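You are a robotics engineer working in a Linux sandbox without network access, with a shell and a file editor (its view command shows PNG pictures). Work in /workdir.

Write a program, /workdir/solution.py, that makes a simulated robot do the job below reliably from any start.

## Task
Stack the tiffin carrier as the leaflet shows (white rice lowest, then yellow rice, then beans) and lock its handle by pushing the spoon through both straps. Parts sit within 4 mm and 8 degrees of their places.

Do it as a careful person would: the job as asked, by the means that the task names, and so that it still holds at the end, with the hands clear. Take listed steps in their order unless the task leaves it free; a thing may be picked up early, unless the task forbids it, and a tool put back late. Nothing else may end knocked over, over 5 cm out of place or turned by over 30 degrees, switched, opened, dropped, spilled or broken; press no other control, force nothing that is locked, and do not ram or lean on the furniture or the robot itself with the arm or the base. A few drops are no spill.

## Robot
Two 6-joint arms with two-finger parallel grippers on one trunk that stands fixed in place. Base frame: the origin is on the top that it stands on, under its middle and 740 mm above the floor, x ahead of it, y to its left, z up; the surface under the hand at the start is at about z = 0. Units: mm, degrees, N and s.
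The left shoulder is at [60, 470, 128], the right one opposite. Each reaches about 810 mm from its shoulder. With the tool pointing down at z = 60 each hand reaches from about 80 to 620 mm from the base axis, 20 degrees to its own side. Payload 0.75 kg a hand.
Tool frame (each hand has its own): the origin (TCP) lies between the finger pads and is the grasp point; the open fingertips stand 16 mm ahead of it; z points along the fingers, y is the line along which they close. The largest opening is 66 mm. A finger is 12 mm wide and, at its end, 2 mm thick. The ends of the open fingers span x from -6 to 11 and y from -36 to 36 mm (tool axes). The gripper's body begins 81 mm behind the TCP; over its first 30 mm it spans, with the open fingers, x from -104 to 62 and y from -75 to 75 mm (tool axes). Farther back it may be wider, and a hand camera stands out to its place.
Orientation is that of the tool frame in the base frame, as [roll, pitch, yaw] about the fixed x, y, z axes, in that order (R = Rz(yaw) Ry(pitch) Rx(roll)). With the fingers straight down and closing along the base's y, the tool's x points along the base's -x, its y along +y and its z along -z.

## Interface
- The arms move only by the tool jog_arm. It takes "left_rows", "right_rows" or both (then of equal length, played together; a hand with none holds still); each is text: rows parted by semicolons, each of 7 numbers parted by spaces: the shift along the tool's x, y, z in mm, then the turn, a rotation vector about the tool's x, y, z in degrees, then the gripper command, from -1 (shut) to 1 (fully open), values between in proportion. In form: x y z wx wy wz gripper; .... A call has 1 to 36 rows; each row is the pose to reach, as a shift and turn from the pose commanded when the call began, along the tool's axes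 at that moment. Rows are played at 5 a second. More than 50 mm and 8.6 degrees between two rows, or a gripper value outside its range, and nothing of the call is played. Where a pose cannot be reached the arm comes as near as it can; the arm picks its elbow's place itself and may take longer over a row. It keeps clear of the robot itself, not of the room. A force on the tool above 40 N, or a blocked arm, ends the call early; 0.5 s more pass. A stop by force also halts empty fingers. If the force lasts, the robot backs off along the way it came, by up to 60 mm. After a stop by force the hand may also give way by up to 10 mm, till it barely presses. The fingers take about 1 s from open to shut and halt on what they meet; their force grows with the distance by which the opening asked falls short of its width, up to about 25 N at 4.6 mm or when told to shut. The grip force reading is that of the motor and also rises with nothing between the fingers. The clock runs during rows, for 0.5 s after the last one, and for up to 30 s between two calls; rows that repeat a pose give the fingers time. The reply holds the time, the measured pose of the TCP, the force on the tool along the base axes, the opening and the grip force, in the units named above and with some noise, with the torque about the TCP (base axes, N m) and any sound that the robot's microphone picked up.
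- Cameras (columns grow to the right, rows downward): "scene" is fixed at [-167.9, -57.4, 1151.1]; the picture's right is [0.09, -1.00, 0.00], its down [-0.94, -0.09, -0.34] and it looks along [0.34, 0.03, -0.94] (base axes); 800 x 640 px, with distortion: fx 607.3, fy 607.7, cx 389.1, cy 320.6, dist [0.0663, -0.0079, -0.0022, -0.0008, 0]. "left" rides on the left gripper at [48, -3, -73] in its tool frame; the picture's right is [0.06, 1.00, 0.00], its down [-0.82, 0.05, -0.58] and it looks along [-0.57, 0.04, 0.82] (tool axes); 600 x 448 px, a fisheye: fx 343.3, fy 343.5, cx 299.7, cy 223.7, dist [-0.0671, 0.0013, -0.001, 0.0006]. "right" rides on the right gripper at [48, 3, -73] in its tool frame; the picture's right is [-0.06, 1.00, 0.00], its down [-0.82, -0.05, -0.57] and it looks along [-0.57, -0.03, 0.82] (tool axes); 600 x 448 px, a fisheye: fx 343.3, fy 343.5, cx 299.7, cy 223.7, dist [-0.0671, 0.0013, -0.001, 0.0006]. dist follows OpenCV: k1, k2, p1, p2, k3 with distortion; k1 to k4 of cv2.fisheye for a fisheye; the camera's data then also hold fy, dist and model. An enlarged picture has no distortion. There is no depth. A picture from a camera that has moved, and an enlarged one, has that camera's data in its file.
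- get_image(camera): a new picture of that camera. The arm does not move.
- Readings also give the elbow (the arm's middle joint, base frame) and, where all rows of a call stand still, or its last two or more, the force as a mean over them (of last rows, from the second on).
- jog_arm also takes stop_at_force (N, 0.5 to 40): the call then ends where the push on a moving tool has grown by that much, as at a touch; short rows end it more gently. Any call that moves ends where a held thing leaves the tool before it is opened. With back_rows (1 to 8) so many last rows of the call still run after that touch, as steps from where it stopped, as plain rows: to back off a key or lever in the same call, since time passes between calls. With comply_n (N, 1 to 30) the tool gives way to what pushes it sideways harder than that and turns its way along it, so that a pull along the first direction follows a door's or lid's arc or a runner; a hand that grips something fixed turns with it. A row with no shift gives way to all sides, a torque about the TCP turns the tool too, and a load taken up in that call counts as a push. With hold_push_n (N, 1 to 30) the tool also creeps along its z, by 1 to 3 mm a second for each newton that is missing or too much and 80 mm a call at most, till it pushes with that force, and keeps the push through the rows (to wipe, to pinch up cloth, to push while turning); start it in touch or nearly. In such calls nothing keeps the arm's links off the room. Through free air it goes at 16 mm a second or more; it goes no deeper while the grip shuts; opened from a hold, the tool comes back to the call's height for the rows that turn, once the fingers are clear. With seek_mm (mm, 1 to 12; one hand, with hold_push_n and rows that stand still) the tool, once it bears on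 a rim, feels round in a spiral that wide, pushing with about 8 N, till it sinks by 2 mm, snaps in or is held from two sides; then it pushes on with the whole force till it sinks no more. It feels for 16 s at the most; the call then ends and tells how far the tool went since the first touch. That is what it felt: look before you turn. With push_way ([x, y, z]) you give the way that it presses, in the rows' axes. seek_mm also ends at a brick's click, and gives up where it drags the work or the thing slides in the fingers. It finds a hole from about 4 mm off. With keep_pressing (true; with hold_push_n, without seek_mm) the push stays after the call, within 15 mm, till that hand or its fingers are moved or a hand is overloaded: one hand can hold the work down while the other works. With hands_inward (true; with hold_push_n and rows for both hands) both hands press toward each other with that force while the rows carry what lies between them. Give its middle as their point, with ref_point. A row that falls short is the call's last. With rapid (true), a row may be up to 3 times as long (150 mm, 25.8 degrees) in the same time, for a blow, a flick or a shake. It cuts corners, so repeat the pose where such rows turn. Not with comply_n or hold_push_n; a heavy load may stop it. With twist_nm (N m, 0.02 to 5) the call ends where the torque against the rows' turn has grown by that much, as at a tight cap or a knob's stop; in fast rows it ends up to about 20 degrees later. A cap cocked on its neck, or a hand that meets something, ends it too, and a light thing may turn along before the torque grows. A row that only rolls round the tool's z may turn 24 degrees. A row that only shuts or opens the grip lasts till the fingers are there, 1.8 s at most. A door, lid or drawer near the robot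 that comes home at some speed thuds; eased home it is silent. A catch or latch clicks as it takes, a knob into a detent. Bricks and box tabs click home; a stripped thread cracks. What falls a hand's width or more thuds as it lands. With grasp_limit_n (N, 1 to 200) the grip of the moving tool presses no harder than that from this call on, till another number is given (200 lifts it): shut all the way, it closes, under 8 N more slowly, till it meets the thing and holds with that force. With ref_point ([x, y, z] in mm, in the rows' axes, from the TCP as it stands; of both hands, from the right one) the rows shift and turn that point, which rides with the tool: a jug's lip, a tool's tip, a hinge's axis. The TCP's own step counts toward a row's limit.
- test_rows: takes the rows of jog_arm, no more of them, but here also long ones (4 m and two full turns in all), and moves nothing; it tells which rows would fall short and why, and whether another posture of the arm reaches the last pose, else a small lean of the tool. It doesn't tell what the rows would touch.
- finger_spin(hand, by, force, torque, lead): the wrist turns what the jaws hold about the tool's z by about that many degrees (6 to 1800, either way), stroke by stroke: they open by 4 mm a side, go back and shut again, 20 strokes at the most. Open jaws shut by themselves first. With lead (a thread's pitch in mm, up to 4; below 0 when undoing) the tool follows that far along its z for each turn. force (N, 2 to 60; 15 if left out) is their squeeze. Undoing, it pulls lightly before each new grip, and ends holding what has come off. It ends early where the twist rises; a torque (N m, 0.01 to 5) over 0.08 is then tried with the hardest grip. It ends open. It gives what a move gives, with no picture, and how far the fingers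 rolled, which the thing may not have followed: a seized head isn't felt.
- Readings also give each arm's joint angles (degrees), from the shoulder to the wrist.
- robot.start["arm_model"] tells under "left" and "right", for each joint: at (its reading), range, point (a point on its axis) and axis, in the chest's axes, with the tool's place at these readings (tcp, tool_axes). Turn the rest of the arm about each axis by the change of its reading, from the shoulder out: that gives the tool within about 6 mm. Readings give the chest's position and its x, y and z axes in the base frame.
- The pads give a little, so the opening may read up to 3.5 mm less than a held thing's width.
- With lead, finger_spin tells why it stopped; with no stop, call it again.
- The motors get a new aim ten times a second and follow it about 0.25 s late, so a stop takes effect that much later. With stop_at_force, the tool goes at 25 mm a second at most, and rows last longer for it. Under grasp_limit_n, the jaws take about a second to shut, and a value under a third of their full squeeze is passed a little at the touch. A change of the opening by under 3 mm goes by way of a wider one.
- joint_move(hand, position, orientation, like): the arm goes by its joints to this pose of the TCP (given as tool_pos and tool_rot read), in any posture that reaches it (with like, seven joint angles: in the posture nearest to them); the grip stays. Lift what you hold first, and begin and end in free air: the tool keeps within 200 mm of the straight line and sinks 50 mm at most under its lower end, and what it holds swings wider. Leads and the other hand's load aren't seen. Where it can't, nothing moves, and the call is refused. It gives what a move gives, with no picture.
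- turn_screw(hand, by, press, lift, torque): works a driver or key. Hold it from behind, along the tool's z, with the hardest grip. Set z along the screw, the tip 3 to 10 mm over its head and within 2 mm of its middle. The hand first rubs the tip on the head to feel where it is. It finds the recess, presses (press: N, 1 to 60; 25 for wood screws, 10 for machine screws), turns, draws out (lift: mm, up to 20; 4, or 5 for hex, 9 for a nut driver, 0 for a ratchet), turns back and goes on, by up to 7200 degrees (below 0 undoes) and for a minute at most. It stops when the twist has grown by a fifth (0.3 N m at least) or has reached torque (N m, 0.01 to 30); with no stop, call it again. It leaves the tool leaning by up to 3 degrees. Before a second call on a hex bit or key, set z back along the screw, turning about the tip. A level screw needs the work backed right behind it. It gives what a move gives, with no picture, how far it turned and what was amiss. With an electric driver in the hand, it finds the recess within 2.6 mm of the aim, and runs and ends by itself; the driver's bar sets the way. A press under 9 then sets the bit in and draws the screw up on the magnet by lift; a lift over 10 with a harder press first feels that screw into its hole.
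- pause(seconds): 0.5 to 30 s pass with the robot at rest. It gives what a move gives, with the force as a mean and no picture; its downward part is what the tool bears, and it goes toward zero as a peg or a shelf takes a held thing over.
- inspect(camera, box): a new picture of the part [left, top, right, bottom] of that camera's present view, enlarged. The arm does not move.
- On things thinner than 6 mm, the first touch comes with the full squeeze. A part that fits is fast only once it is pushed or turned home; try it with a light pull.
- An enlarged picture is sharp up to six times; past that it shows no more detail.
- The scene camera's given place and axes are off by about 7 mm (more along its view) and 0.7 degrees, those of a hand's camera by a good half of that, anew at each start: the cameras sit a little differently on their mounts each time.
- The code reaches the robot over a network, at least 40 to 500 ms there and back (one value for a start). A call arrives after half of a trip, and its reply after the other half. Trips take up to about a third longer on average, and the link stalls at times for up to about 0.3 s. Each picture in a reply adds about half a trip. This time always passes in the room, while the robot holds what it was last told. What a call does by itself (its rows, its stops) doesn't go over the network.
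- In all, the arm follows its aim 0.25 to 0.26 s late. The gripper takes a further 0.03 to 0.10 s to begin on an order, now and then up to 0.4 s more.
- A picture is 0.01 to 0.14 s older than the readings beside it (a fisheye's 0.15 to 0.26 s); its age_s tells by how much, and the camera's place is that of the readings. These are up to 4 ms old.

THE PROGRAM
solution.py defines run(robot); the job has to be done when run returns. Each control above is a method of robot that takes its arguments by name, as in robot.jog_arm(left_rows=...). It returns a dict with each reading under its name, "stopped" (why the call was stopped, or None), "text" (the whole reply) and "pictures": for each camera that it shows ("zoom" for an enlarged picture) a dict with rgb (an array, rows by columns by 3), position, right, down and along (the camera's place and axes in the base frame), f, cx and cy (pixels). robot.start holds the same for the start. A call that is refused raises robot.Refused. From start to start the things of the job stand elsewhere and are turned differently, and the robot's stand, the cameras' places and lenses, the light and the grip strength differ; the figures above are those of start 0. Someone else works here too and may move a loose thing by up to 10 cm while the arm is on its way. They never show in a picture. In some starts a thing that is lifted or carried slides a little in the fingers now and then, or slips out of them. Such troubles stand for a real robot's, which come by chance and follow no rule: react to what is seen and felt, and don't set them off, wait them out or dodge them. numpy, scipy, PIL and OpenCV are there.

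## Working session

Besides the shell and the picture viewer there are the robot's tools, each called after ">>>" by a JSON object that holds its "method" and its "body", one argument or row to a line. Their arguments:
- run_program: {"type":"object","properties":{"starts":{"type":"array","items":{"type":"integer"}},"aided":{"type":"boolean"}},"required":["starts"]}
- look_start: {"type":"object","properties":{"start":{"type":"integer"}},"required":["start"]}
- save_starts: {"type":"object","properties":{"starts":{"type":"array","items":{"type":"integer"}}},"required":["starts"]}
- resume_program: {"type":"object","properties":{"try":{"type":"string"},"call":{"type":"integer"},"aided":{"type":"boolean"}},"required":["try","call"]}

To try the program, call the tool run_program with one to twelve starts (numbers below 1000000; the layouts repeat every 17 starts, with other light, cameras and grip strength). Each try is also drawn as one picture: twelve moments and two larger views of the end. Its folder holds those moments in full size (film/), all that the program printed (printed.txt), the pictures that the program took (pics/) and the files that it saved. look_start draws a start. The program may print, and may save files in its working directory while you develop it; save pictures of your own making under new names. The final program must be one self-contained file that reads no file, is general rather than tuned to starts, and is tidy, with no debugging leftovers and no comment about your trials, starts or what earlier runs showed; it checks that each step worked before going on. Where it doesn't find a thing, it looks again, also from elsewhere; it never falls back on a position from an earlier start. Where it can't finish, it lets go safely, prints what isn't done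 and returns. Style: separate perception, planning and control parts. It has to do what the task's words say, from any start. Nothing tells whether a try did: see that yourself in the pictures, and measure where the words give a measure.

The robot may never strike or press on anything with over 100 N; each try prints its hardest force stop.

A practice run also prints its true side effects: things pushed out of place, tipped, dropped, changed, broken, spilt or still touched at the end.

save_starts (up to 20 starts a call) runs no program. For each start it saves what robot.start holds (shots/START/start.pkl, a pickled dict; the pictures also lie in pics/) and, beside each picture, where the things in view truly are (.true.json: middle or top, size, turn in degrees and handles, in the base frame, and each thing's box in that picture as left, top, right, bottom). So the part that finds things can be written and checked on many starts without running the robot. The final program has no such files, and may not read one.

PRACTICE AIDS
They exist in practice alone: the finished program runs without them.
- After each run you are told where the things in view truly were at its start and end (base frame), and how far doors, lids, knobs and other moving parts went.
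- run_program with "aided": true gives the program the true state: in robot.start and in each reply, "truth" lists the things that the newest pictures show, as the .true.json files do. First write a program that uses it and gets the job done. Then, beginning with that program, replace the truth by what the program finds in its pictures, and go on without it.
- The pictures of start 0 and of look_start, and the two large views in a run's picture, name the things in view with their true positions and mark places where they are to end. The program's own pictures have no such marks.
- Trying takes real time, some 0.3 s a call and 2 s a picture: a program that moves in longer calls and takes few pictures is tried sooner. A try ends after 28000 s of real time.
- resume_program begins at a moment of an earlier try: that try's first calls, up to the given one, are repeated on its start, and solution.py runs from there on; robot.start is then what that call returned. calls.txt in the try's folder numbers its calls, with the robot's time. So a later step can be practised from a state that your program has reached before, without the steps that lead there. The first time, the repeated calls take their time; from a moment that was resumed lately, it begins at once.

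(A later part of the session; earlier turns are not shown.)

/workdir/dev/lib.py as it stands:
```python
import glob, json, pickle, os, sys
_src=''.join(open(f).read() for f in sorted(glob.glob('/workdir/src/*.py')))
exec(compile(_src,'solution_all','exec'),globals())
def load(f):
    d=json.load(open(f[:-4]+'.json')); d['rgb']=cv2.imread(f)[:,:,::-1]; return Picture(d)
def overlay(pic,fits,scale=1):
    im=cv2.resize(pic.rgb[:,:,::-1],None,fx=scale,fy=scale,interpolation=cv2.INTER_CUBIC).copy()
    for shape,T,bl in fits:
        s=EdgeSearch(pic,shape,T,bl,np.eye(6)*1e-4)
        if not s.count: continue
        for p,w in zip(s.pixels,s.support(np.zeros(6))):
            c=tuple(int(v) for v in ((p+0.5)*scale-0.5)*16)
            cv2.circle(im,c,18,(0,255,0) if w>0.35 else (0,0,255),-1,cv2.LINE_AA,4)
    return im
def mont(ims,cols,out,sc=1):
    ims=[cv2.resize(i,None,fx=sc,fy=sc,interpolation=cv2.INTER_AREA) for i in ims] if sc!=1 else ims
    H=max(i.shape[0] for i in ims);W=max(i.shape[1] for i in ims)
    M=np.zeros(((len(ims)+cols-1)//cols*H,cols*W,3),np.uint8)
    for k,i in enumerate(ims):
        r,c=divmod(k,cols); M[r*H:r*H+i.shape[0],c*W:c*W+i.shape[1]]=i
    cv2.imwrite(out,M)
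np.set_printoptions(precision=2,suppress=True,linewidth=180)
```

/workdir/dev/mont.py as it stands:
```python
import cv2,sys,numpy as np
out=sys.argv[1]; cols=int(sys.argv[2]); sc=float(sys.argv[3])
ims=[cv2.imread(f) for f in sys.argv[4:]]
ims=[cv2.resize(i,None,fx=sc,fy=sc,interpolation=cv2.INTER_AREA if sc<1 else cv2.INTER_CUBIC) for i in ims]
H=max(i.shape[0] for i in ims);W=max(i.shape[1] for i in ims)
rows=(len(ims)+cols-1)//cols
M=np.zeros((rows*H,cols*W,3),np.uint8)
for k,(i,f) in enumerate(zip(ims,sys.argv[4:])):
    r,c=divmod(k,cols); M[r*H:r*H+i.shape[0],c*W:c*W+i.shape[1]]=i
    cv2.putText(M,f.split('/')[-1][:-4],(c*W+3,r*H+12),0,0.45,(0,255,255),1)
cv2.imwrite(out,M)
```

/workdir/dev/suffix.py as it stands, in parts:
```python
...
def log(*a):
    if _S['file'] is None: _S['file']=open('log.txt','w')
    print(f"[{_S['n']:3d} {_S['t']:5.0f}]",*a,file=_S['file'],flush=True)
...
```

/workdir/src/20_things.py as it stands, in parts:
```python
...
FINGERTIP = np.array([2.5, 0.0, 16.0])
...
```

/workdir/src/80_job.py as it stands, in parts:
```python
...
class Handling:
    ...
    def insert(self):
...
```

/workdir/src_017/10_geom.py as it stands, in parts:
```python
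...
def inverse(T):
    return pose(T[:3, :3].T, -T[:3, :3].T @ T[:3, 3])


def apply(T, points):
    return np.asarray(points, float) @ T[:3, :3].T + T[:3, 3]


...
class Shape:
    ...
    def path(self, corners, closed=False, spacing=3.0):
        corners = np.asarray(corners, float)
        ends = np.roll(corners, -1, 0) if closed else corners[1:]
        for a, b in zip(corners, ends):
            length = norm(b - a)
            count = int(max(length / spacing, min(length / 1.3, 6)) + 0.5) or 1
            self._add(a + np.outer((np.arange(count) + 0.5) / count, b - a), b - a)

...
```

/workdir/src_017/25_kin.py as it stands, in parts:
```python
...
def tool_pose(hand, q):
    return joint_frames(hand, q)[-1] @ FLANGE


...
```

```bash
cd /workdir/runs/018_start16; L=$(grep -n "== plan spoon" log.txt | head -1 | cut -d: -f1); tail -n +$L log.txt | grep -v "wide\| fit \|^left_\|^right_" | cut -c1-190 | head -100
```

```text
[284   671] == plan spoon right cost 3.8 tilt 12 at [41.3  0.  -4.4] last True [400.5 -11.9 172.3]
[284   671] == pick spoon
[284   671] == park  left
[285   680]  move l 23 want[ 48.21 -49.44  45.32  14.95  28.72 112.57] miss[-0.17 -0.63 -0.76 -0.03  0.1  -0.63] xyz[-0.7 -0.8  6.4] sag[ 0.14 -0.84 -1.11 -0.27  0.12 -0.14] F[ 4. -2.  3.] w
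[286   686]  move r 21 want[ -41.7   -37.04   79.06   29.68  -46.1  -126.43] miss[ 0.31 -0.83  0.68 -0.88 -0.25  0.56] xyz[-1.8 -2.6  0.7] sag[-0.1  -1.64  0.22 -0.07 -0.13  0.18] F[ 3.  5. 
[288   689]  move r  6 want[ 1.68  6.48  2.18  0.6  -7.93  0.8 ] miss[-0.31  0.05  0.26 -0.13 -0.33 -0.29] xyz[ 1.1 -2.  -1.4] sag[-0.42 -0.55 -0.21  0.2  -0.1  -0.71] F[2. 0. 2.] w47.9
[289   689] == close_on spoon
[290   692]  move r  4 want[ 0.79  3.93  1.52  0.93 -5.62 -0.4 ] miss[-0.04  0.13 -0.08 -0.11 -0.03 -0.06] xyz[ 0.6 -0.1 -0.4] sag[-0.23 -0.62 -0.38  0.3   0.09 -0.42] F[0. 0. 3.] w47.9
[292   695]  jaws right 0 -> 7.0
[292   695] == withdraw spoon
[293   698]  move r  9 want[ 0.   -5.1  -3.83 -1.51  8.78  2.21] miss[ 0.13  0.07  0.26  0.21  0.34 -0.51] xyz[-3.1 -0.8 -1.7] sag[-0.23 -0.62 -0.38  0.3   0.09 -0.42] F[-0.  0. -4.] w7.0
[294   698] == insert spoon
[294   698] == line_up spoon
[294   698] == post_watcher spoon
[295   705]  move l 20 want[-71.62  13.74  15.84  48.42 -65.91 -63.45] miss[ 0.21  0.75 -0.16 -0.43  0.01  0.41] xyz[ 1.4 -1.1 -5.2] sag[ 0.26 -0.06 -0.59 -0.26 -0.13  0.5 ] F[-0. -1.  3.] w
[298   710]  move r  8 want[  0.98   0.56 -21.25  -5.06  17.74  22.64] miss[-0.58  0.27  0.44  0.13 -0.17  0.1 ] xyz[ 1.6 -3.1 -4.1] sag[-0.47 -0.53 -0.39  0.12 -0.32  0.04] F[-4. -5. -3.] w
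[301   710]   WATCH spoon est c[-180.9   -4.   165.8] rpy[ 0.8 -0.2 -0.6] z168.8 tip[81.4  5.1 -3.6] true c[180.7   4.  164. ] yaw-1 tilt0 F[405.7   0.1][401.0, -5.0]t0
[301   710] == pierce spoon 57.5
[301   710] == mount_ledge spoon
[302   716]  move r  3 want[ 0.59  1.05 -2.55  0.8   1.67 -0.03] miss[-0.01 -0.06  0.31 -0.05 -0.25  0.13] xyz[-0.2 -0.6 -1.3] sag[ 0.01 -0.82 -0.57 -0.06 -0.24 -0.02] F[-5. -4. -3.] w7.0
[302   716] == steer spoon
[304   716]   WATCH spoon est c[-172.8    0.4  172.2] rpy[ 0.6  0.1 -0.1] z175.2 tip[73.3 -0.3  3.3] true c[171.8  -0.7 171. ] yaw0 tilt1 F[405.7   0.1][401.0, -5.0]t0
[305   721]  move r  4 want[ 0.37  2.06 -2.6   0.47  0.85  0.33] miss[ 0.07  0.11  0.07 -0.22 -0.09  0.16] xyz[ 0.3 -0.1 -1.2] sag[-0.08 -0.68 -0.84  0.02 -0.06 -0.24] F[-3. -6. -3.] w7.0
[307   721]   WATCH spoon est c[-161.4    0.9  173. ] rpy[ 0.2 -0.3  0.1] z176.0 tip[61.9 -1.1  3.5] true c[161.4  -1.7 171. ] yaw0 tilt2 F[405.7   0.2][401.0, -5.0]t0
[307   721] == steer spoon
[309   721]   WATCH spoon est c[-160.9    0.9  173.1] rpy[ 0.4 -0.1  0.1] z176.1 tip[61.4 -1.1  3.9] true c[161.4  -1.7 172. ] yaw0 tilt2 F[405.6   0.2][401.0, -5.0]t0
[310   727]  move r  2 want[ 0.    0.    0.81 -0.22 -1.04  0.  ] miss[-0.09 -0.01 -0.15  0.17 -0.36 -0.  ] xyz[1.4 1.2 1.2] sag[-0.26 -0.94 -0.42  0.06 -0.46 -0.39] F[0. 2. 3.] w7.0
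[312   727]   WATCH spoon est c[-159.1   -0.3  170.5] rpy[ 0.8  0.4 -0. ] z173.5 tip[59.6  0.3  2.2] true c[159.7  -0.2 169. ] yaw0 tilt1 F[405.7   0.1][401.0, -5.0]t0
[313   731]  move r  2 want[ 0.    0.    0.   -0.29  0.58  0.  ] miss[-0.03  0.02  0.34 -0.29 -0.18 -0.04] xyz[ 0.2 -1.4 -2.1] sag[-0.22 -0.93 -0.23 -0.13 -0.23 -0.38] F[0. 1. 2.] w7.0
[315   731]   WATCH spoon est c[-162.6   -0.6  167.8] rpy[ 1.  -0.5  0.2] z170.8 tip[63.   0.1 -2.2] true c[162.9   0.  166. ] yaw0 tilt1 F[405.6   0.1][401.0, -5.0]t0
[316   735]  move r  2 want[ 0.    0.    0.    0.42 -0.52  0.  ] miss[-0.05 -0.02  0.19 -0.11 -0.31  0.02] xyz[ 0.7 -0.4 -0.8] sag[-0.23 -0.97 -0.5   0.1  -0.14 -0.33] F[1. 2. 2.] w7.0
[318   735]   WATCH spoon est c[-159.9   -0.6  168. ] rpy[1.  0.2 0.2] z171.0 tip[60.4  0.2 -0.6] true c[160.6   0.2 167. ] yaw0 tilt1 F[405.6   0.1][401.0, -5.0]t0
[319   740]  move r  4 want[ 0.39  2.32 -3.07  0.76  1.31  0.58] miss[-0.22 -0.24  0.29  0.06  0.12 -0.37] xyz[-0.3 -2.2 -0. ] sag[-0.24 -1.02 -0.58  0.18  0.07 -0.33] F[-4. -5. -2.] w7.0
[321   740]   WATCH spoon est c[-149.5   -0.   169.3] rpy[-0.   0.   0.3] z172.3 tip[50.  -0.4  0.4] true c[150.2  -0.8 168. ] yaw0 tilt2 F[405.6   0.1][401.0, -5.0]t0
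[321   740] == advance spoon -47.0
[322   745]  move r  8 want[ 1.78  4.79 -6.12 -0.44  1.11  2.26] miss[ 0.06  0.05  0.07 -0.32 -0.01  0.49] xyz[ 0.3 -0.6 -0.9] sag[-0.06 -0.81 -0.74  0.07 -0.06  0.13] F[-4. -6. -2.] w7.0
[324   745]   WATCH spoon est c[-122.2   -0.2  168.6] rpy[ 0.1 -0.3 -0.3] z171.6 tip[22.7  0.8 -0.8] true c[122.   -0.3 167. ] yaw-1 tilt2 F[405.7   0.2][401.0, -5.0]t0
[325   750]  move r  7 want[ 1.37  4.86 -6.64 -0.02  1.45  1.25] miss[-0.18  0.17  0.03  0.09  0.08 -0.31] xyz[ 0.7 -0.9 -1.5] sag[-0.17 -0.86 -0.68  0.37 -0.21 -0.36] F[-4. -6. -2.] w7.0
[327   750]   WATCH spoon est c[-94.3   0.2 168.4] rpy[-0.2 -0.1  0.2] z171.4 tip[-5.2 -0.5 -0.8] true c[ 94.2  -0.8 167. ] yaw0 tilt2 F[405.7   0.2][401.0, -5.0]t0
[328   755]  move r  7 want[ 1.41  5.1  -7.47 -0.5   1.97  1.87] miss[-0.1   0.04  0.08  0.06 -0.1  -0.24] xyz[ 0.5 -0.3 -0.7] sag[-0.05 -1.09 -0.41  0.25 -0.5  -0.01] F[-4. -7. -4.] w7.0
[330   755]   WATCH spoon est c[-66.    0.1 169. ] rpy[0.1 0.3 0.2] z172.0 tip[-33.5  -0.4   0.5] true c[ 65.9  -0.3 168. ] yaw0 tilt2 F[405.7   0.3][401.0, -5.0]t0
[331   760]  move r  4 want[ 0.61  2.91 -4.48 -0.19  1.79  1.01] miss[-0.1  -0.35  0.81  0.13 -0.74  0.19] xyz[-0.1 -0.8 -1.3] sag[ 0.01 -1.15 -0.36  0.16 -0.5   0.28] F[-4. -6. -4.] w7.0
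[333   760]   WATCH spoon est c[-53.    0.2 168.9] rpy[-0.1  0.4 -0.3] z171.9 tip[-46.5   0.3   0.5] true c[ 52.9  -0.2 168. ] yaw-1 tilt2 F[405.8   0.3][401.0, -5.0]t0
[333   760] == pierce spoon -55.0
[333   760] == steer spoon
[335   760]   WATCH spoon est c[-52.4   0.2 169. ] rpy[ 0.   0.5 -0.2] z172.0 tip[-47.    0.2   0.8] true c[ 52.   -0.6 168. ] yaw-1 tilt2 F[405.8   0.3][401.0, -5.0]t0
[336   766]  move r  3 want[ 1.43  0.    0.   -3.06 -0.99  1.37] miss[ 0.03  0.02  0.09 -0.17 -0.12  0.09] xyz[ 0.3 -0.1 -0.6] sag[ 0.08 -0.86 -0.88 -0.02  0.11  0.18] F[-3. -4. -2.] w7.0
[338   766]   WATCH spoon est c[-48.4   0.1 168.9] rpy[ 3.2  0.4 -0.1] z171.9 tip[-51.1  -0.1   0.6] true c[ 48.8  -0.8 168. ] yaw0 tilt1 F[405.8   0.3][401.0, -5.0]t0
[339   770]  move r  5 want[-0.88  3.91 -6.19  3.09  3.75 -0.8 ] miss[-0.05 -0.1   0.38  0.22 -0.12 -0.05] xyz[-0.8 -0.6 -1.2] sag[-0.03 -0.9  -0.82  0.15  0.16  0.07] F[-5. -8. -4.] w7.0
[341   770]   WATCH spoon est c[-35.8   1.2 167.9] rpy[-0.3 -0.2  0.1] z170.9 tip[-63.8  -1.3  -1.4] true c[ 36.2  -1.5 167. ] yaw0 tilt3 F[405.8   0.2][401.0, -5.0]t0
[341   770] == seat spoon
[341   770] == release spoon 24.0
[342   775]  jaws right 48 -> 48.3
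[343   777]  move r  5 want[-0.3  -0.67 -3.44 -0.    4.12  0.13] miss[-0.16  0.59  0.55  0.4   0.1  -0.19] xyz[-0.7 -0.9 -8.3] sag[-0.23 -0.62 -0.38  0.3   0.09 -0.42] F[ 0.  0. -4.] w48.3
[345   777]   WATCH spoon est c[-34.8   1.2 165.8] rpy[-0.1  0.9 -0.2] z168.8 tip[-64.7  -0.9  -1.6] true c[ 36.2  -1.5 167. ] yaw0 tilt2 F[405.6   0.1][401.0, -5.0]t0
[345   777] == in_place spoon False
[345   777] == close_on spoon
[346   782]  move r  5 want[ -1.07  -8.48  17.03   0.07 -10.71  -2.02] miss[-0.08 -0.03 -0.32 -0.04 -0.   -0.21] xyz[1.4 0.3 2.1] sag[-0.1  -1.24 -0.65 -0.11 -0.11 -0.21] F[5. 8. 2.] w48.3
[348   785]  jaws right 0 -> 10.9
[348   785] == seat spoon
[348   785] == advance spoon -86.5
[349   787] STOPPED time: 787.0
right 
[350   788] == TROUBLE the right arm was stopped: stopped in row 4 (right hand): the held thing left the tool; the commanded pose is now the measured one
[350   788] == recover spoon
[350   788] == release spoon 24.0
[351   791]  jaws right 48 -> 47.8
[352   793]  move r  5 want[-0.33 -1.09 -2.86 -0.03  3.97  0.1 ] miss[-0.02 -0.09  0.12 -0.34  0.07  0.05] xyz[ 0.5 -1.4 -0.1] sag[-0.1  -1.24 -0.65 -0.11 -0.11 -0.21] F[-1.  0. -4.] w47.9
[353   795]  move r  2 want[ 0.    0.1  -3.02 -0.05  2.9   0.3 ] miss[-0.06 -0.05  0.12  0.08 -0.14 -0.34] xyz[ 0.2 -0.1 -0.1] sag[-0.08 -1.16 -0.76  0.23 -0.17 -0.27] F[-5. -5. -3.] w47.9
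[354   795] == identify spoon [396.2 -26. ]  spoon: n131 0.55 0.55 0.40 0.12
[356   795]   WATCH spoon est c[-25.4  -4.4 165.3] rpy[-17.2   3.    4.9] z168.2 tip[-73.6  -3.2   1.4] true c[ 36.2  -1.3 167. ] yaw-2 tilt2 F[404.9   0.2][399.0, -6.0]t0
[356   795] == in_place spoon False
[356   795] == plan spoon right cost 5.5 tilt 16 at [77.5  0.  -6.3] last True [397.8 -12.6 172.3]
[356   795] == pick spoon
[356   795] == park  left
[357   833]  move l 20 want[ 71.59 -13.98 -15.41 -48.02  65.96  63.85] miss[ 0.04 -1.11  0.23  0.07  0.23  0.28] xyz[-4.7  0.4  3.3] sag[ 0.2  -1.2  -0.59  0.12 -0.04  0.27] F[-0. -0. -4.] w
[358   836]  move r  5 want[-10.11  -1.6    2.37  18.69   2.46  -9.76] miss[ 0.34 -0.02 -0.1  -0.29 -0.11  0.36] xyz[-0.9  1.5  0.4] sag[ 0.26 -1.25 -0.31 -0.   -0.3   0.04] F[4. 5. 2.] w47.
[360   838]  move r  1 want[ 0.  0.  0. -0. -0.  0.] miss[-0.05 -0.03  0.16  0.03 -0.11 -0.09] xyz[ 0.2 -0.3 -0.6] sag[-0.09 -1.2  -0.11  0.25 -0.4  -0.29] F[4. 4. 2.] w47.9
[360   838] == TROUBLE the spoon is not where it was
[360   838] == recover spoon
[361   840]  move r  2 want[ 0.    0.27 -3.26 -0.07  2.73  1.23] miss[ 0.04 -0.22  0.73 -0.05 -0.47 -0.29] xyz[-0.7 -0.4 -2.2] sag[-0.04 -1.16 -0.27  0.23 -0.29 -0.21] F[-5. -4. -3.] w47.9
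[361   840] == identify None [397. -26.] 
[362   840] == identify spoon [397. -26.]  spoon: n140 0.58 0.55 0.52 0.19
[363   840]   WATCH spoon est c[-29.6   2.2 166.3] rpy[-20.2   9.9  -4.6] z169.0 true c[ 36.2  -1.3 167. ] yaw-2 tilt2 F[405.7   0.2][399.0, -6.0]t0
[363   840] == in_place spoon False
[363   840] == plan spoon right cost 6.1 tilt 4 at [79.4 -0.  -6.5] last True [398.6 -12.4 172.4]
[363   840] == pick spoon
[363   840] == park  left
[364   874]  move r  4 want[  3.7    8.84 -10.87  -3.16  10.7   11.21] miss[-0.08 -0.04 -0.12  0.05  0.2  -0.12] xyz[ 0.1 -0.7  1. ] sag[-0.06 -0.97 -0.83  0.27  0.07  0.12] F[-7. -7. -3.] w
[366   878]  move r  6 want[ 2.15  1.49  5.4  -1.24 -4.41 -0.76] miss[-0.14  0.02 -0.17  0.17 -0.23  0.11] xyz[1.5 0.6 0.9] sag[-0.02 -0.97 -0.61  0.23 -0.16  0.29] F[-0. -1.  2.] w47.9
[367   878] == close_on spoon
[368   881]  move r  4 want[ 1.27  0.61  3.74 -0.63 -2.91 -0.45] miss[ 0.03 -0.24  0.38 -0.25 -0.22 -0.12] xyz[-0.2 -1.  -0.3] sag[ 0.07 -1.05 -0.29  0.09  0.02  0.12] F[-0. -2.  1.] w47.9
[370   883]  move r  2 want[ 0.    0.   -0.4  -0.26  0.22  0.34] miss[ 0.02  0.16 -0.04  0.08  0.36  0.36] xyz[-1.  -0.4 -0.9] sag[-0.05 -0.93 -0.58  0.35  0.18  0.23] F[-6. -7. -2.] w47.9
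[372   886]  jaws right 0 -> 13.1
[372   886] == withdraw spoon
[373   889]  move r  7 want[-1.09 -6.02 10.14 -0.05 -3.53 -2.38] miss[ 0.14  0.15 -0.41  0.5  -0.16  0.41] xyz[-0.3  3.5  1.4] sag[-0.05 -0.93 -0.58  0.35  0.18  0.23] F[8. 8. 2.] w12.1
[374   892]  move r  7 want[-1.38 -5.61  9.22 -0.52 -2.6  -2.67] miss[ 0.12 -0.32  0.11  0.32 -0.25 -0.19] xyz[-1.2  1.5  2.1] sag[-0.22 -1.09 -0.15 -0.17  0.39 -0.23] F[7. 9. 3.] w11.0
[375   894]  move r  7 want[-1.53 -4.8   7.77 -0.36 -1.91 -2.04] miss[ 0.18 -0.1  -0.23 -0.01  0.28  0.08] xyz[-0.9  0.8  1.9] sag[-0.35 -0.78 -0.25 -0.52  0.69 -0.08] F[ 6. 10.  2.] w11.0
[376   897]  move r  7 want[-1.8  -4.8   7.41 -0.05 -1.92 -2.34] miss[ 0.09  0.01 -0.01 -0.04  0.04 -0.19] xyz[-0.4  0.2 -0. ] sag[-0.53 -0.69 -0.01 -0.52  0.44 -0.18] F[5. 8. 1.] w10.4
[377   900]  move r  7 want[-1.97 -4.77  6.62 -0.09 -1.2  -2.15] miss[-0.17 -0.05  0.02 -0.03  0.07 -0.11] xyz[ 0.5 -0.9  0.2] sag[-0.63 -0.71  0.01 -0.5   0.42 -0.02] F[5. 8. 2.] w10.4
```

```bash
cd /workdir/runs; for s in 42 47 51; do echo "--- $s"; grep -B12 "TROUBLE the fingers missed" 018_start$s/log.txt | grep -v wide | cut -c1-190; done
```

```text
--- 42
[343   596]    fit r handle      q0.72 n223 d[ 0.5 -0.  -0.  -0.   0.1 -0.1] sd[1.5 0.3 0.9 0.4 0.3 0.3]
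[343   596]    fit r spoon       q0.79 n135 d[-0.2 -0.7  0.1 -0.1  0.2  0.6] sd[0.9 1.1 0.7 1.3 0.6 1.4]
[343   596]   WATCH spoon est c[-38.1  -1.  168. ] rpy[ 0.3  1.6 -0.4] z171.0 tip[-61.3   1.6   1.8] true c[ 39.1   0.2 167. ] yaw0 tilt2 F[274.8 143. ][277.0, 141.0]t0
[343   596] == in_place spoon False
[343   596] == close_on spoon
[344   599]  move r  5 want[ -3.05 -10.58  22.13   2.43 -12.1   -5.69] miss[-0.16  1.51 -2.39 -0.04  1.26  0.22] xyz[ 3.6  3.2 -1.1] sag[-0.17 -0.3  -2.44  0.2   1.   -0.  ] F[ 6. 10.  3.] w
[345   599]    fit r spoon       q0.76 n168 d[ 1.3 -0.4 -0.3 -0.1 -0.2  0.1] sd[2.8 3.6 4.6 1.4 0.7 0.7]
[346   601]  move r  2 want[ 0.    0.   -0.41  0.19  1.54 -0.13] miss[-0.02  0.03 -0.09  0.38  0.03 -0.18] xyz[-0.8  0.7  0.6] sag[-0.02 -1.43 -0.7   0.37  0.09 -0.14] F[ 2.  5. -2.] w47.7
[347   601]    fit r spoon       q0.71 n148 d[ 0.1  0.1  0.7  0.1 -0.1 -0.1] sd[1.4 1.4 2.6 1.1 0.4 0.3]
[348   603]  jaws right 0 -> 0.0
[349   605]  jaws right 48 -> 47.5
[350   608]  move r 10 want[ -2.25  -1.25 -11.59   0.32  12.97   1.21] miss[ 0.04 -0.15 -0.57  0.41  0.84 -0.13] xyz[-2.7 -1.   4.3] sag[-0.02 -1.43 -0.7   0.37  0.09 -0.14] F[-7. -9. -5.] w
[350   608] == TROUBLE the fingers missed the spoon
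--- 47
[456   855]    fit l spoon       q0.82 n128 d[-0.3  0.2  0.7  0.1  0.3 -0.4] sd[1.  0.7 1.  1.3 0.5 0.4]
[456   855]   WATCH spoon est c[ 35.6   1.6 168.2] rpy[-0.2  1.3  0.1] z171.2 tip[-63.8   1.4   1.5] true c[-37.3  -1.8 167. ] yaw0 tilt2 F[502.7  25.4][500.0, 26.0]t0
[456   855] == in_place spoon False
[456   855] == close_on spoon
[457   858]  move l  5 want[  3.09  -7.73  17.36  -2.31 -10.64   5.61] miss[ 0.24 -0.44  0.06  0.16  0.02  0.04] xyz[1.  2.6 3.6] sag[ 0.22 -1.56 -0.98 -0.06  0.32  0.37] F[10. -6.  2.] w47.
[458   858]    fit l spoon       q0.72 n182 d[ 2.6  0.5  0.5  0.3 -0.  -0.1] sd[2.9 3.3 4.2 1.4 0.6 0.7]
[459   859]  move l  2 want[0.   0.   0.59 0.   0.   0.16] miss[ 0.17 -0.34  0.45 -0.13 -0.24  0.6 ] xyz[-0.   1.4  0.8] sag[ 0.09 -1.27 -0.7  -0.37  0.06  0.45] F[ 7. -4.  1.] w47.4
[460   859]    fit l spoon       q0.76 n152 d[ 0.4 -0.2 -0.2  0.1  0.1  0. ] sd[1.4 1.4 2.3 1.1 0.5 0.3]
[461   861]  jaws left 0 -> 0.0
[462   863]  jaws left 48 -> 48.2
[463   866]  move l 10 want[  2.6   -1.85 -10.47  -0.22  12.53  -1.18] miss[ 0.05  0.22  0.25 -0.05  0.09  0.28] xyz[-0.1  0.4 -3.5] sag[ 0.09 -1.27 -0.7  -0.37  0.06  0.45] F[ 0.  0. -4.] w
[463   866] == TROUBLE the fingers missed the spoon
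--- 51
[385   775]    fit r handle      q0.75 n287 d[-0.1 -0.2  0.   0.  -0.4 -0.1] sd[1.  0.7 1.6 0.3 0.4 0.7]
[385   775]    fit r spoon       q0.81 n 53 d[ 0.1  0.  -0.1  0.1  0.2 -0.5] sd[0.9 1.1 0.7 1.3 0.6 1.4]
[385   775]   WATCH spoon est c[-35.5   0.1 168. ] rpy[-0.5  1.7 -0.1] z171.0 tip[-63.9   0.1   2. ] true c[ 34.7  -0.5 167. ] yaw0 tilt2 F[226.5 -58.8][228.0, -58.0]t0
[385   775] == in_place spoon False
[385   775] == close_on spoon
[386   780]  move r  7 want[-6.77 -0.98  5.83  1.84 -5.78 -6.74] miss[ 0.53 -0.38  0.32 -0.37 -0.5   0.35] xyz[-2.   1.6  1.1] sag[-0.23 -1.02 -0.92 -0.11  0.02  0.45] F[4. 6. 1.] w48.2
[387   780]    fit r spoon       q0.62 n199 d[-1.  -0.8  0.4 -0.1 -0.1  0.1] sd[2.5 2.1 2.8 1.4 0.5 0.7]
[388   787]  jaws right 0 -> 4.9
[389   790]  jaws right 48 -> 48.2
[390   793]  move r 10 want[  0.05   0.11 -14.52  -0.    14.41  -0.02] miss[ 0.1  -0.43  0.32 -0.08 -0.24  0.12] xyz[-0.9 -0.6  1.5] sag[-0.23 -1.02 -0.92 -0.11  0.02  0.45] F[-3. -6. -4.] w
[390   793] == TROUBLE the fingers missed the spoon
```

```bash
cd /workdir; python dev/mont.py /tmp/m.png 3 0.72 runs/018_start42/ov_{342,343,347}.jpg runs/018_start47/ov_460.jpg runs/018_start51/ov_387.jpg runs/018_start16/ov_347.jpg; cat > /tmp/sp2.py <<'E'
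import sys,glob,pickle,re
sys.path.insert(0,'dev'); 
from lib import *
np.set_printoptions(precision=1,suppress=True,linewidth=200)
for d in sorted(glob.glob('runs/018_*')):
    fits,moves=pickle.load(open(d+'/log.pkl','rb'))
    out=[]
    for l in open(d+'/log.txt'):
        m=re.match(r'\[\s*(\d+).*jaws (\w+) 0 -> ([\d.]+)',l)
        if m:
            n,h,w=int(m[1]),m[2],float(m[3])
            f=[f for f in fits if f['n']<n and f['hand']==h][-1]
            if f['name']!='spoon': continue
            tool=tool_pose(h,f['joints'][h]); g=inverse(f['cam']@f['T'])@tool
            out.append(f"{n}:{apply(g,FINGERTIP)} w{w} z{(f['cam']@f['T'])[2,3]:.0f}")
    print(d[5:],' | '.join(out))
E
python /tmp/sp2.py
```

```text
018_start16 292:[40.9 -0.  -4.1] w7.0 z28 | 348:[76.   0.4 -1.9] w10.9 z171 | 372:[80.  -0.7 -7.8] w13.1 z171
018_start31 295:[42.   0.1 -3.7] w7.0 z26 | 318:[40.3  2.  -4.9] w7.2 z4 | 396:[79.3 -0.9 -3.9] w27.0 z169
018_start38 305:[40.6  0.  -4.2] w6.6 z26 | 368:[78.8 -0.7 -0.9] w27.2 z171
018_start39 344:[42.   0.1 -5. ] w7.0 z27 | 397:[80.4 -1.3 -6.9] w27.4 z171
018_start42 286:[39.8  0.2 -3.1] w6.9 z28 | 348:[78.9 -1.6 -1.4] w0.0 z171 | 362:[77.2  1.2 -5.3] w27.1 z170
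018_start43 318:[40.1 -1.  -3.3] w6.8 z27 | 372:[79.6  0.3 -2.9] w27.2 z171
018_start44 289:[40.9  0.6 -4.4] w6.8 z28 | 351:[79.2 -0.7 -3.1] w26.9 z171
018_start46 275:[39.8 -1.7 -5.2] w6.8 z27 | 330:[77.5  0.7 -4.6] w27.3 z171
018_start47 380:[42.5  0.7 -4. ] w7.1 z27 | 401:[40.7 -0.9 -5. ] w7.0 z6 | 461:[78.9  0.2 -2.2] w0.0 z171 | 475:[74.5 -0.6 -4.8] w27.4 z173
018_start48 418:[42.8 -0.3 -3.5] w7.0 z28 | 439:[41.6 -0.9 -5.8] w6.8 z4 | 532:[42.7 -0.7 -6.1] w7.1 z6 | 556:[41.8 -2.1 -5.8] w7.3 z4 | 618:[80.5 -1.  -4.7] w27.5 z171
018_start51 333:[42.1  0.3 -3.6] w6.8 z27 | 388:[78.   1.4 -2. ] w4.9 z171 | 405:[78.2 -0.  -7.5] w27.1 z171
018_start52 313:[42.1  0.1 -6.2] w6.9 z26 | 332:[43.3 -1.6 -5.2] w6.8 z6 | 390:[80.6 -0.4 -3.2] w27.1 z171
```

View /tmp/m.png

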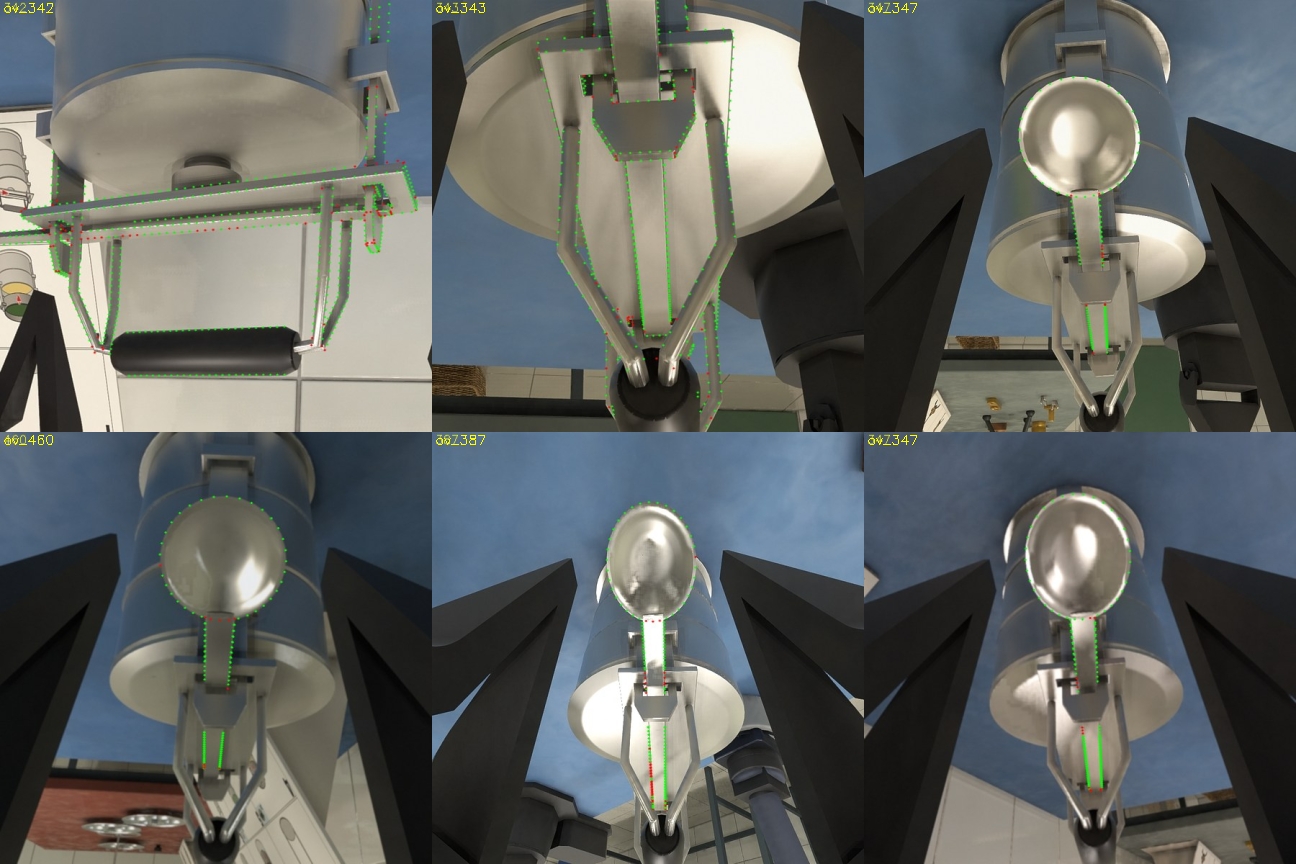

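```bash
cd /workdir; ls runs/018_start16/ov_3[5-9]*|tr '\n' ' '| sed 's/runs.018_start16.//g'; python dev/mont.py /tmp/m.png 3 0.72 runs/018_start16/ov_{354,359,362,365,367,371}.jpg; awk '/^\[3[5-7][0-9]/' runs/018_start16/log.txt | grep " fit \|wide" | cut -c1-150; tail -n +700 runs/018_start16/log.txt | awk '/^\[3[78][0-9]/' | grep -v " fit \|wide" | cut -c1-180 | tail -n +8 | head -20
```

```text
ov_354.jpg ov_355.jpg ov_356.jpg ov_359.jpg ov_362.jpg ov_363.jpg ov_365.jpg ov_367.jpg ov_369.jpg ov_371.jpg ov_378.jpg ov_380.jpg ov_386.jpg ov_391.jpg [355   795]    fit l frame       q0.42 n209 d[-0.9  0.   0.5  0.1 -0.1  0. ] sd[0.8 0.6 0.7 0.2 0.1 0.2]
[355   795]    wide l frame       q0.49 n207 d[-1.7  1.2  0.3 -0.   0.1 -3.7]
[355   795]    fit l handle      q0.33 n362 d[-0.9  0.3  0.2 -0.  -0.1 -0.2] sd[0.6 0.4 0.7 0.1 0.1 0.2]
[355   795]    wide l handle      q0.63 n363 d[-1.7  1.1  0.2 -0.1 -0.5 -5. ]
[355   795]    fit l spoon       q0.47 n100 d[-0.   0.3  0.2 -0.1 -0.1 -0.1] sd[5.1 5.1 0.3 1.  0.2 5.8]
[355   795]    wide l spoon       q0.48 n 97 d[-0.   0.5  0.2 -0.6 -0.1 -0.2]
[356   795]    fit r frame       q0.50 n104 d[ 1.2 -0.4 -1.  -0.1 -0.1  0.6] sd[6.5 7.5 6.7 0.9 1.  1.1]
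[356   795]    wide r frame       q0.53 n102 d[ 0.2  0.4 -2.2  0.1  0.4  0.6]
[356   795]    fit r handle      q0.71 n335 d[ 0.3  0.4 -0.8  0.4 -0.  -0.8] sd[1.7 0.4 1.3 0.7 0.4 0.3]
[356   795]    fit r spoon       q0.75 n 24 d[-0.   2.  -0.   0.  -0.1 -6.2] sd[5.1 5.  0.6 0.9 0.3 5.7]
[359   836]    fit r spoon       q0.28 n 63 d[ 0.3  1.1 -1.   0.  -0.1 -6.2] sd[5.6 6.3 5.6 1.8 2.1 5.8]
[359   836]    wide r spoon       q0.35 n 93 d[  6.6 -10.   -3.   -0.1   0.1  -3.4]
[363   840]    fit r frame       q0.47 n144 d[ 3.5 -3.1  2.5 -0.3 -0.3  0.1] sd[3.9 4.3 3.7 0.6 0.6 0.7]
[363   840]    wide r frame       q0.47 n144 d[ 3.5 -2.6  2.4 -0.1 -0.3  0.1]
[363   840]    fit r handle      q0.67 n347 d[-1.5 -0.2  1.1 -0.  -0.1 -0.5] sd[1.3 0.5 0.9 0.4 0.2 0.2]
[363   840]    fit r spoon       q0.55 n 86 d[-0.3 -0.3  0.5 -0.8  1.   0.1] sd[0.9 0.4 2.8 4.2 3.  0.3]
[363   840]    wide r spoon       q0.60 n 80 d[ 0.1 -0.5 -3.6 -0.1 -2.8  0.1]
[365   874]    fit r spoon       q0.55 n168 d[ 2.5  0.6  0.4 -0.  -3.   0.5] sd[2.7 3.7 5.4 4.  2.2 0.7]
[365   874]    wide r spoon       q0.52 n181 d[ 2.7  0.6  1.5 -0.1 -2.3  0.6]
[367   878]    fit r spoon       q0.51 n173 d[ 0.8  0.5  0.8  0.1 -1.3  0. ] sd[1.7 2.6 3.2 3.2 1.6 0.5]
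[367   878]    wide r spoon       q0.51 n173 d[ 0.9  0.5  0.9  0.1 -1.4  0. ]
[369   881]    fit r spoon       q0.55 n156 d[ 0.3  0.6  0.9  0.2 -0.3 -0.1] sd[1.4 2.3 2.6 2.7 0.7 0.4]
[369   881]    wide r spoon       q0.58 n135 d[ 0.5  0.3 -1.9  0.1 -0.3 -0.3]
[371   883]    fit r spoon       q0.59 n125 d[ 0.2 -0.1  0.4  0.1 -0.2 -0. ] sd[1.1 1.  1.5 2.3 0.4 0.3]
[371   883]    wide r spoon       q0.60 n124 d[ 0.3 -0.1  0.4  0.1 -0.2 -0. ]
[378   900]    fit r spoon       q0.40 n182 d[ 0.   0.5 -0.4  0.8 -0.4  5.5] sd[1.3 1.2 2.1 2.5 1.6 1.5]
[378   900]    wide r spoon       q0.46 n183 d[-0.6 -3.8 -7.5  0.5 -3.   5.3]
[377   900]  move r  7 want[-1.97 -4.77  6.62 -0.09 -1.2  -2.15] miss[-0.17 -0.05  0.02 -0.03  0.07 -0.11] xyz[ 0.5 -0.9  0.2] sag[-0.63 -0.71  0.01 -0.5   0.42 -0.02] F[5. 8. 2.] 
[378   900] == TROUBLE the spoon is not held as it should be
[378   900] == recover spoon
[378   900] == withdraw spoon
[378   900] == set_down spoon
[379   904]  move r 12 want[  7.26   0.71  14.5  -22.13 -18.98  -9.19] miss[-0.09 -2.46 -1.01  0.59  0.13 -1.27] xyz[ 4.9  6.4 17.6] sag[-0.51 -0.65  0.01 -0.55  0.33  0.01] F[-3. 
[381   908]  move r 10 want[-2.06  3.5   5.87  3.34 -9.17  2.35] miss[ 1.34 -3.07 -1.56  0.84 -0.47 -2.03] xyz[ 5.3 17.7 23.6] sag[-0.51 -0.65  0.01 -0.55  0.33  0.01] F[-10.  -4. 
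[382   913]  move r 17 want[-1.34  4.95  2.59 -0.81 -2.44  1.98] miss[ 1.59 -1.52 -1.36  1.03 -0.47 -0.42] xyz[ 2.3 17.3 13.9] sag[-0.05 -0.93 -0.58  0.35  0.18  0.23] F[-2.  8. 18
[383   915]  move r  1 want[ 0.   -0.06 -0.04 -0.    0.1   0.  ] miss[-0.01  0.08  0.03 -0.18 -0.08  0.09] xyz[ 0.4 -0.4 -0.5] sag[-0.05 -0.93 -0.58  0.35  0.18  0.23] F[ 1.  3. -0
[383   915] == release spoon 75.0
[384   917]  jaws right 48 -> 48.3
[385   922]  move r 16 want[-0.34 -8.46 -6.71 -0.28 15.18  0.18] miss[-0.13 -0.4   0.29  0.2   0.05  0.27] xyz[-1.2 -1.2  0.7] sag[-0.05 -0.93 -0.58  0.35  0.18  0.23] F[-1.  0. -3
[387   924]  move r  1 want[0. 0. 0. 0. 0. 0.] miss[-0.11  0.02 -0.08 -0.01 -0.05 -0.09] xyz[ 0.9 -0.1  0.3] sag[-0.05 -0.51 -0.83  0.07  0.06 -0.12] F[-0.  1. -3.] w48.3
[387   924] == TROUBLE the spoon is not where it was
[387   924] == recover spoon
[388   927]  move r  9 want[  0.    -4.03 -13.58  -0.16  17.6    0.53] miss[ 0.16 -0.16  0.17 -0.22  0.28 -0.14] xyz[-1.5 -1.2 -0.2] sag[ 0.06 -0.52 -0.75  0.08  0.11 -0.03] F[ 0. 
[388   927] == search  spoon
[388   927] == park  left
[389   934]  move r 26 want[ 22.45   9.88 -37.1  -32.82  13.78 -85.76] miss[ 0.02  0.55 -0.21  0.41  0.51 -0.24] xyz[-0.8  1.7 -3.7] sag[-0.05 -0.36 -0.85  0.3  -0.07  0.01] F[-2. 
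```

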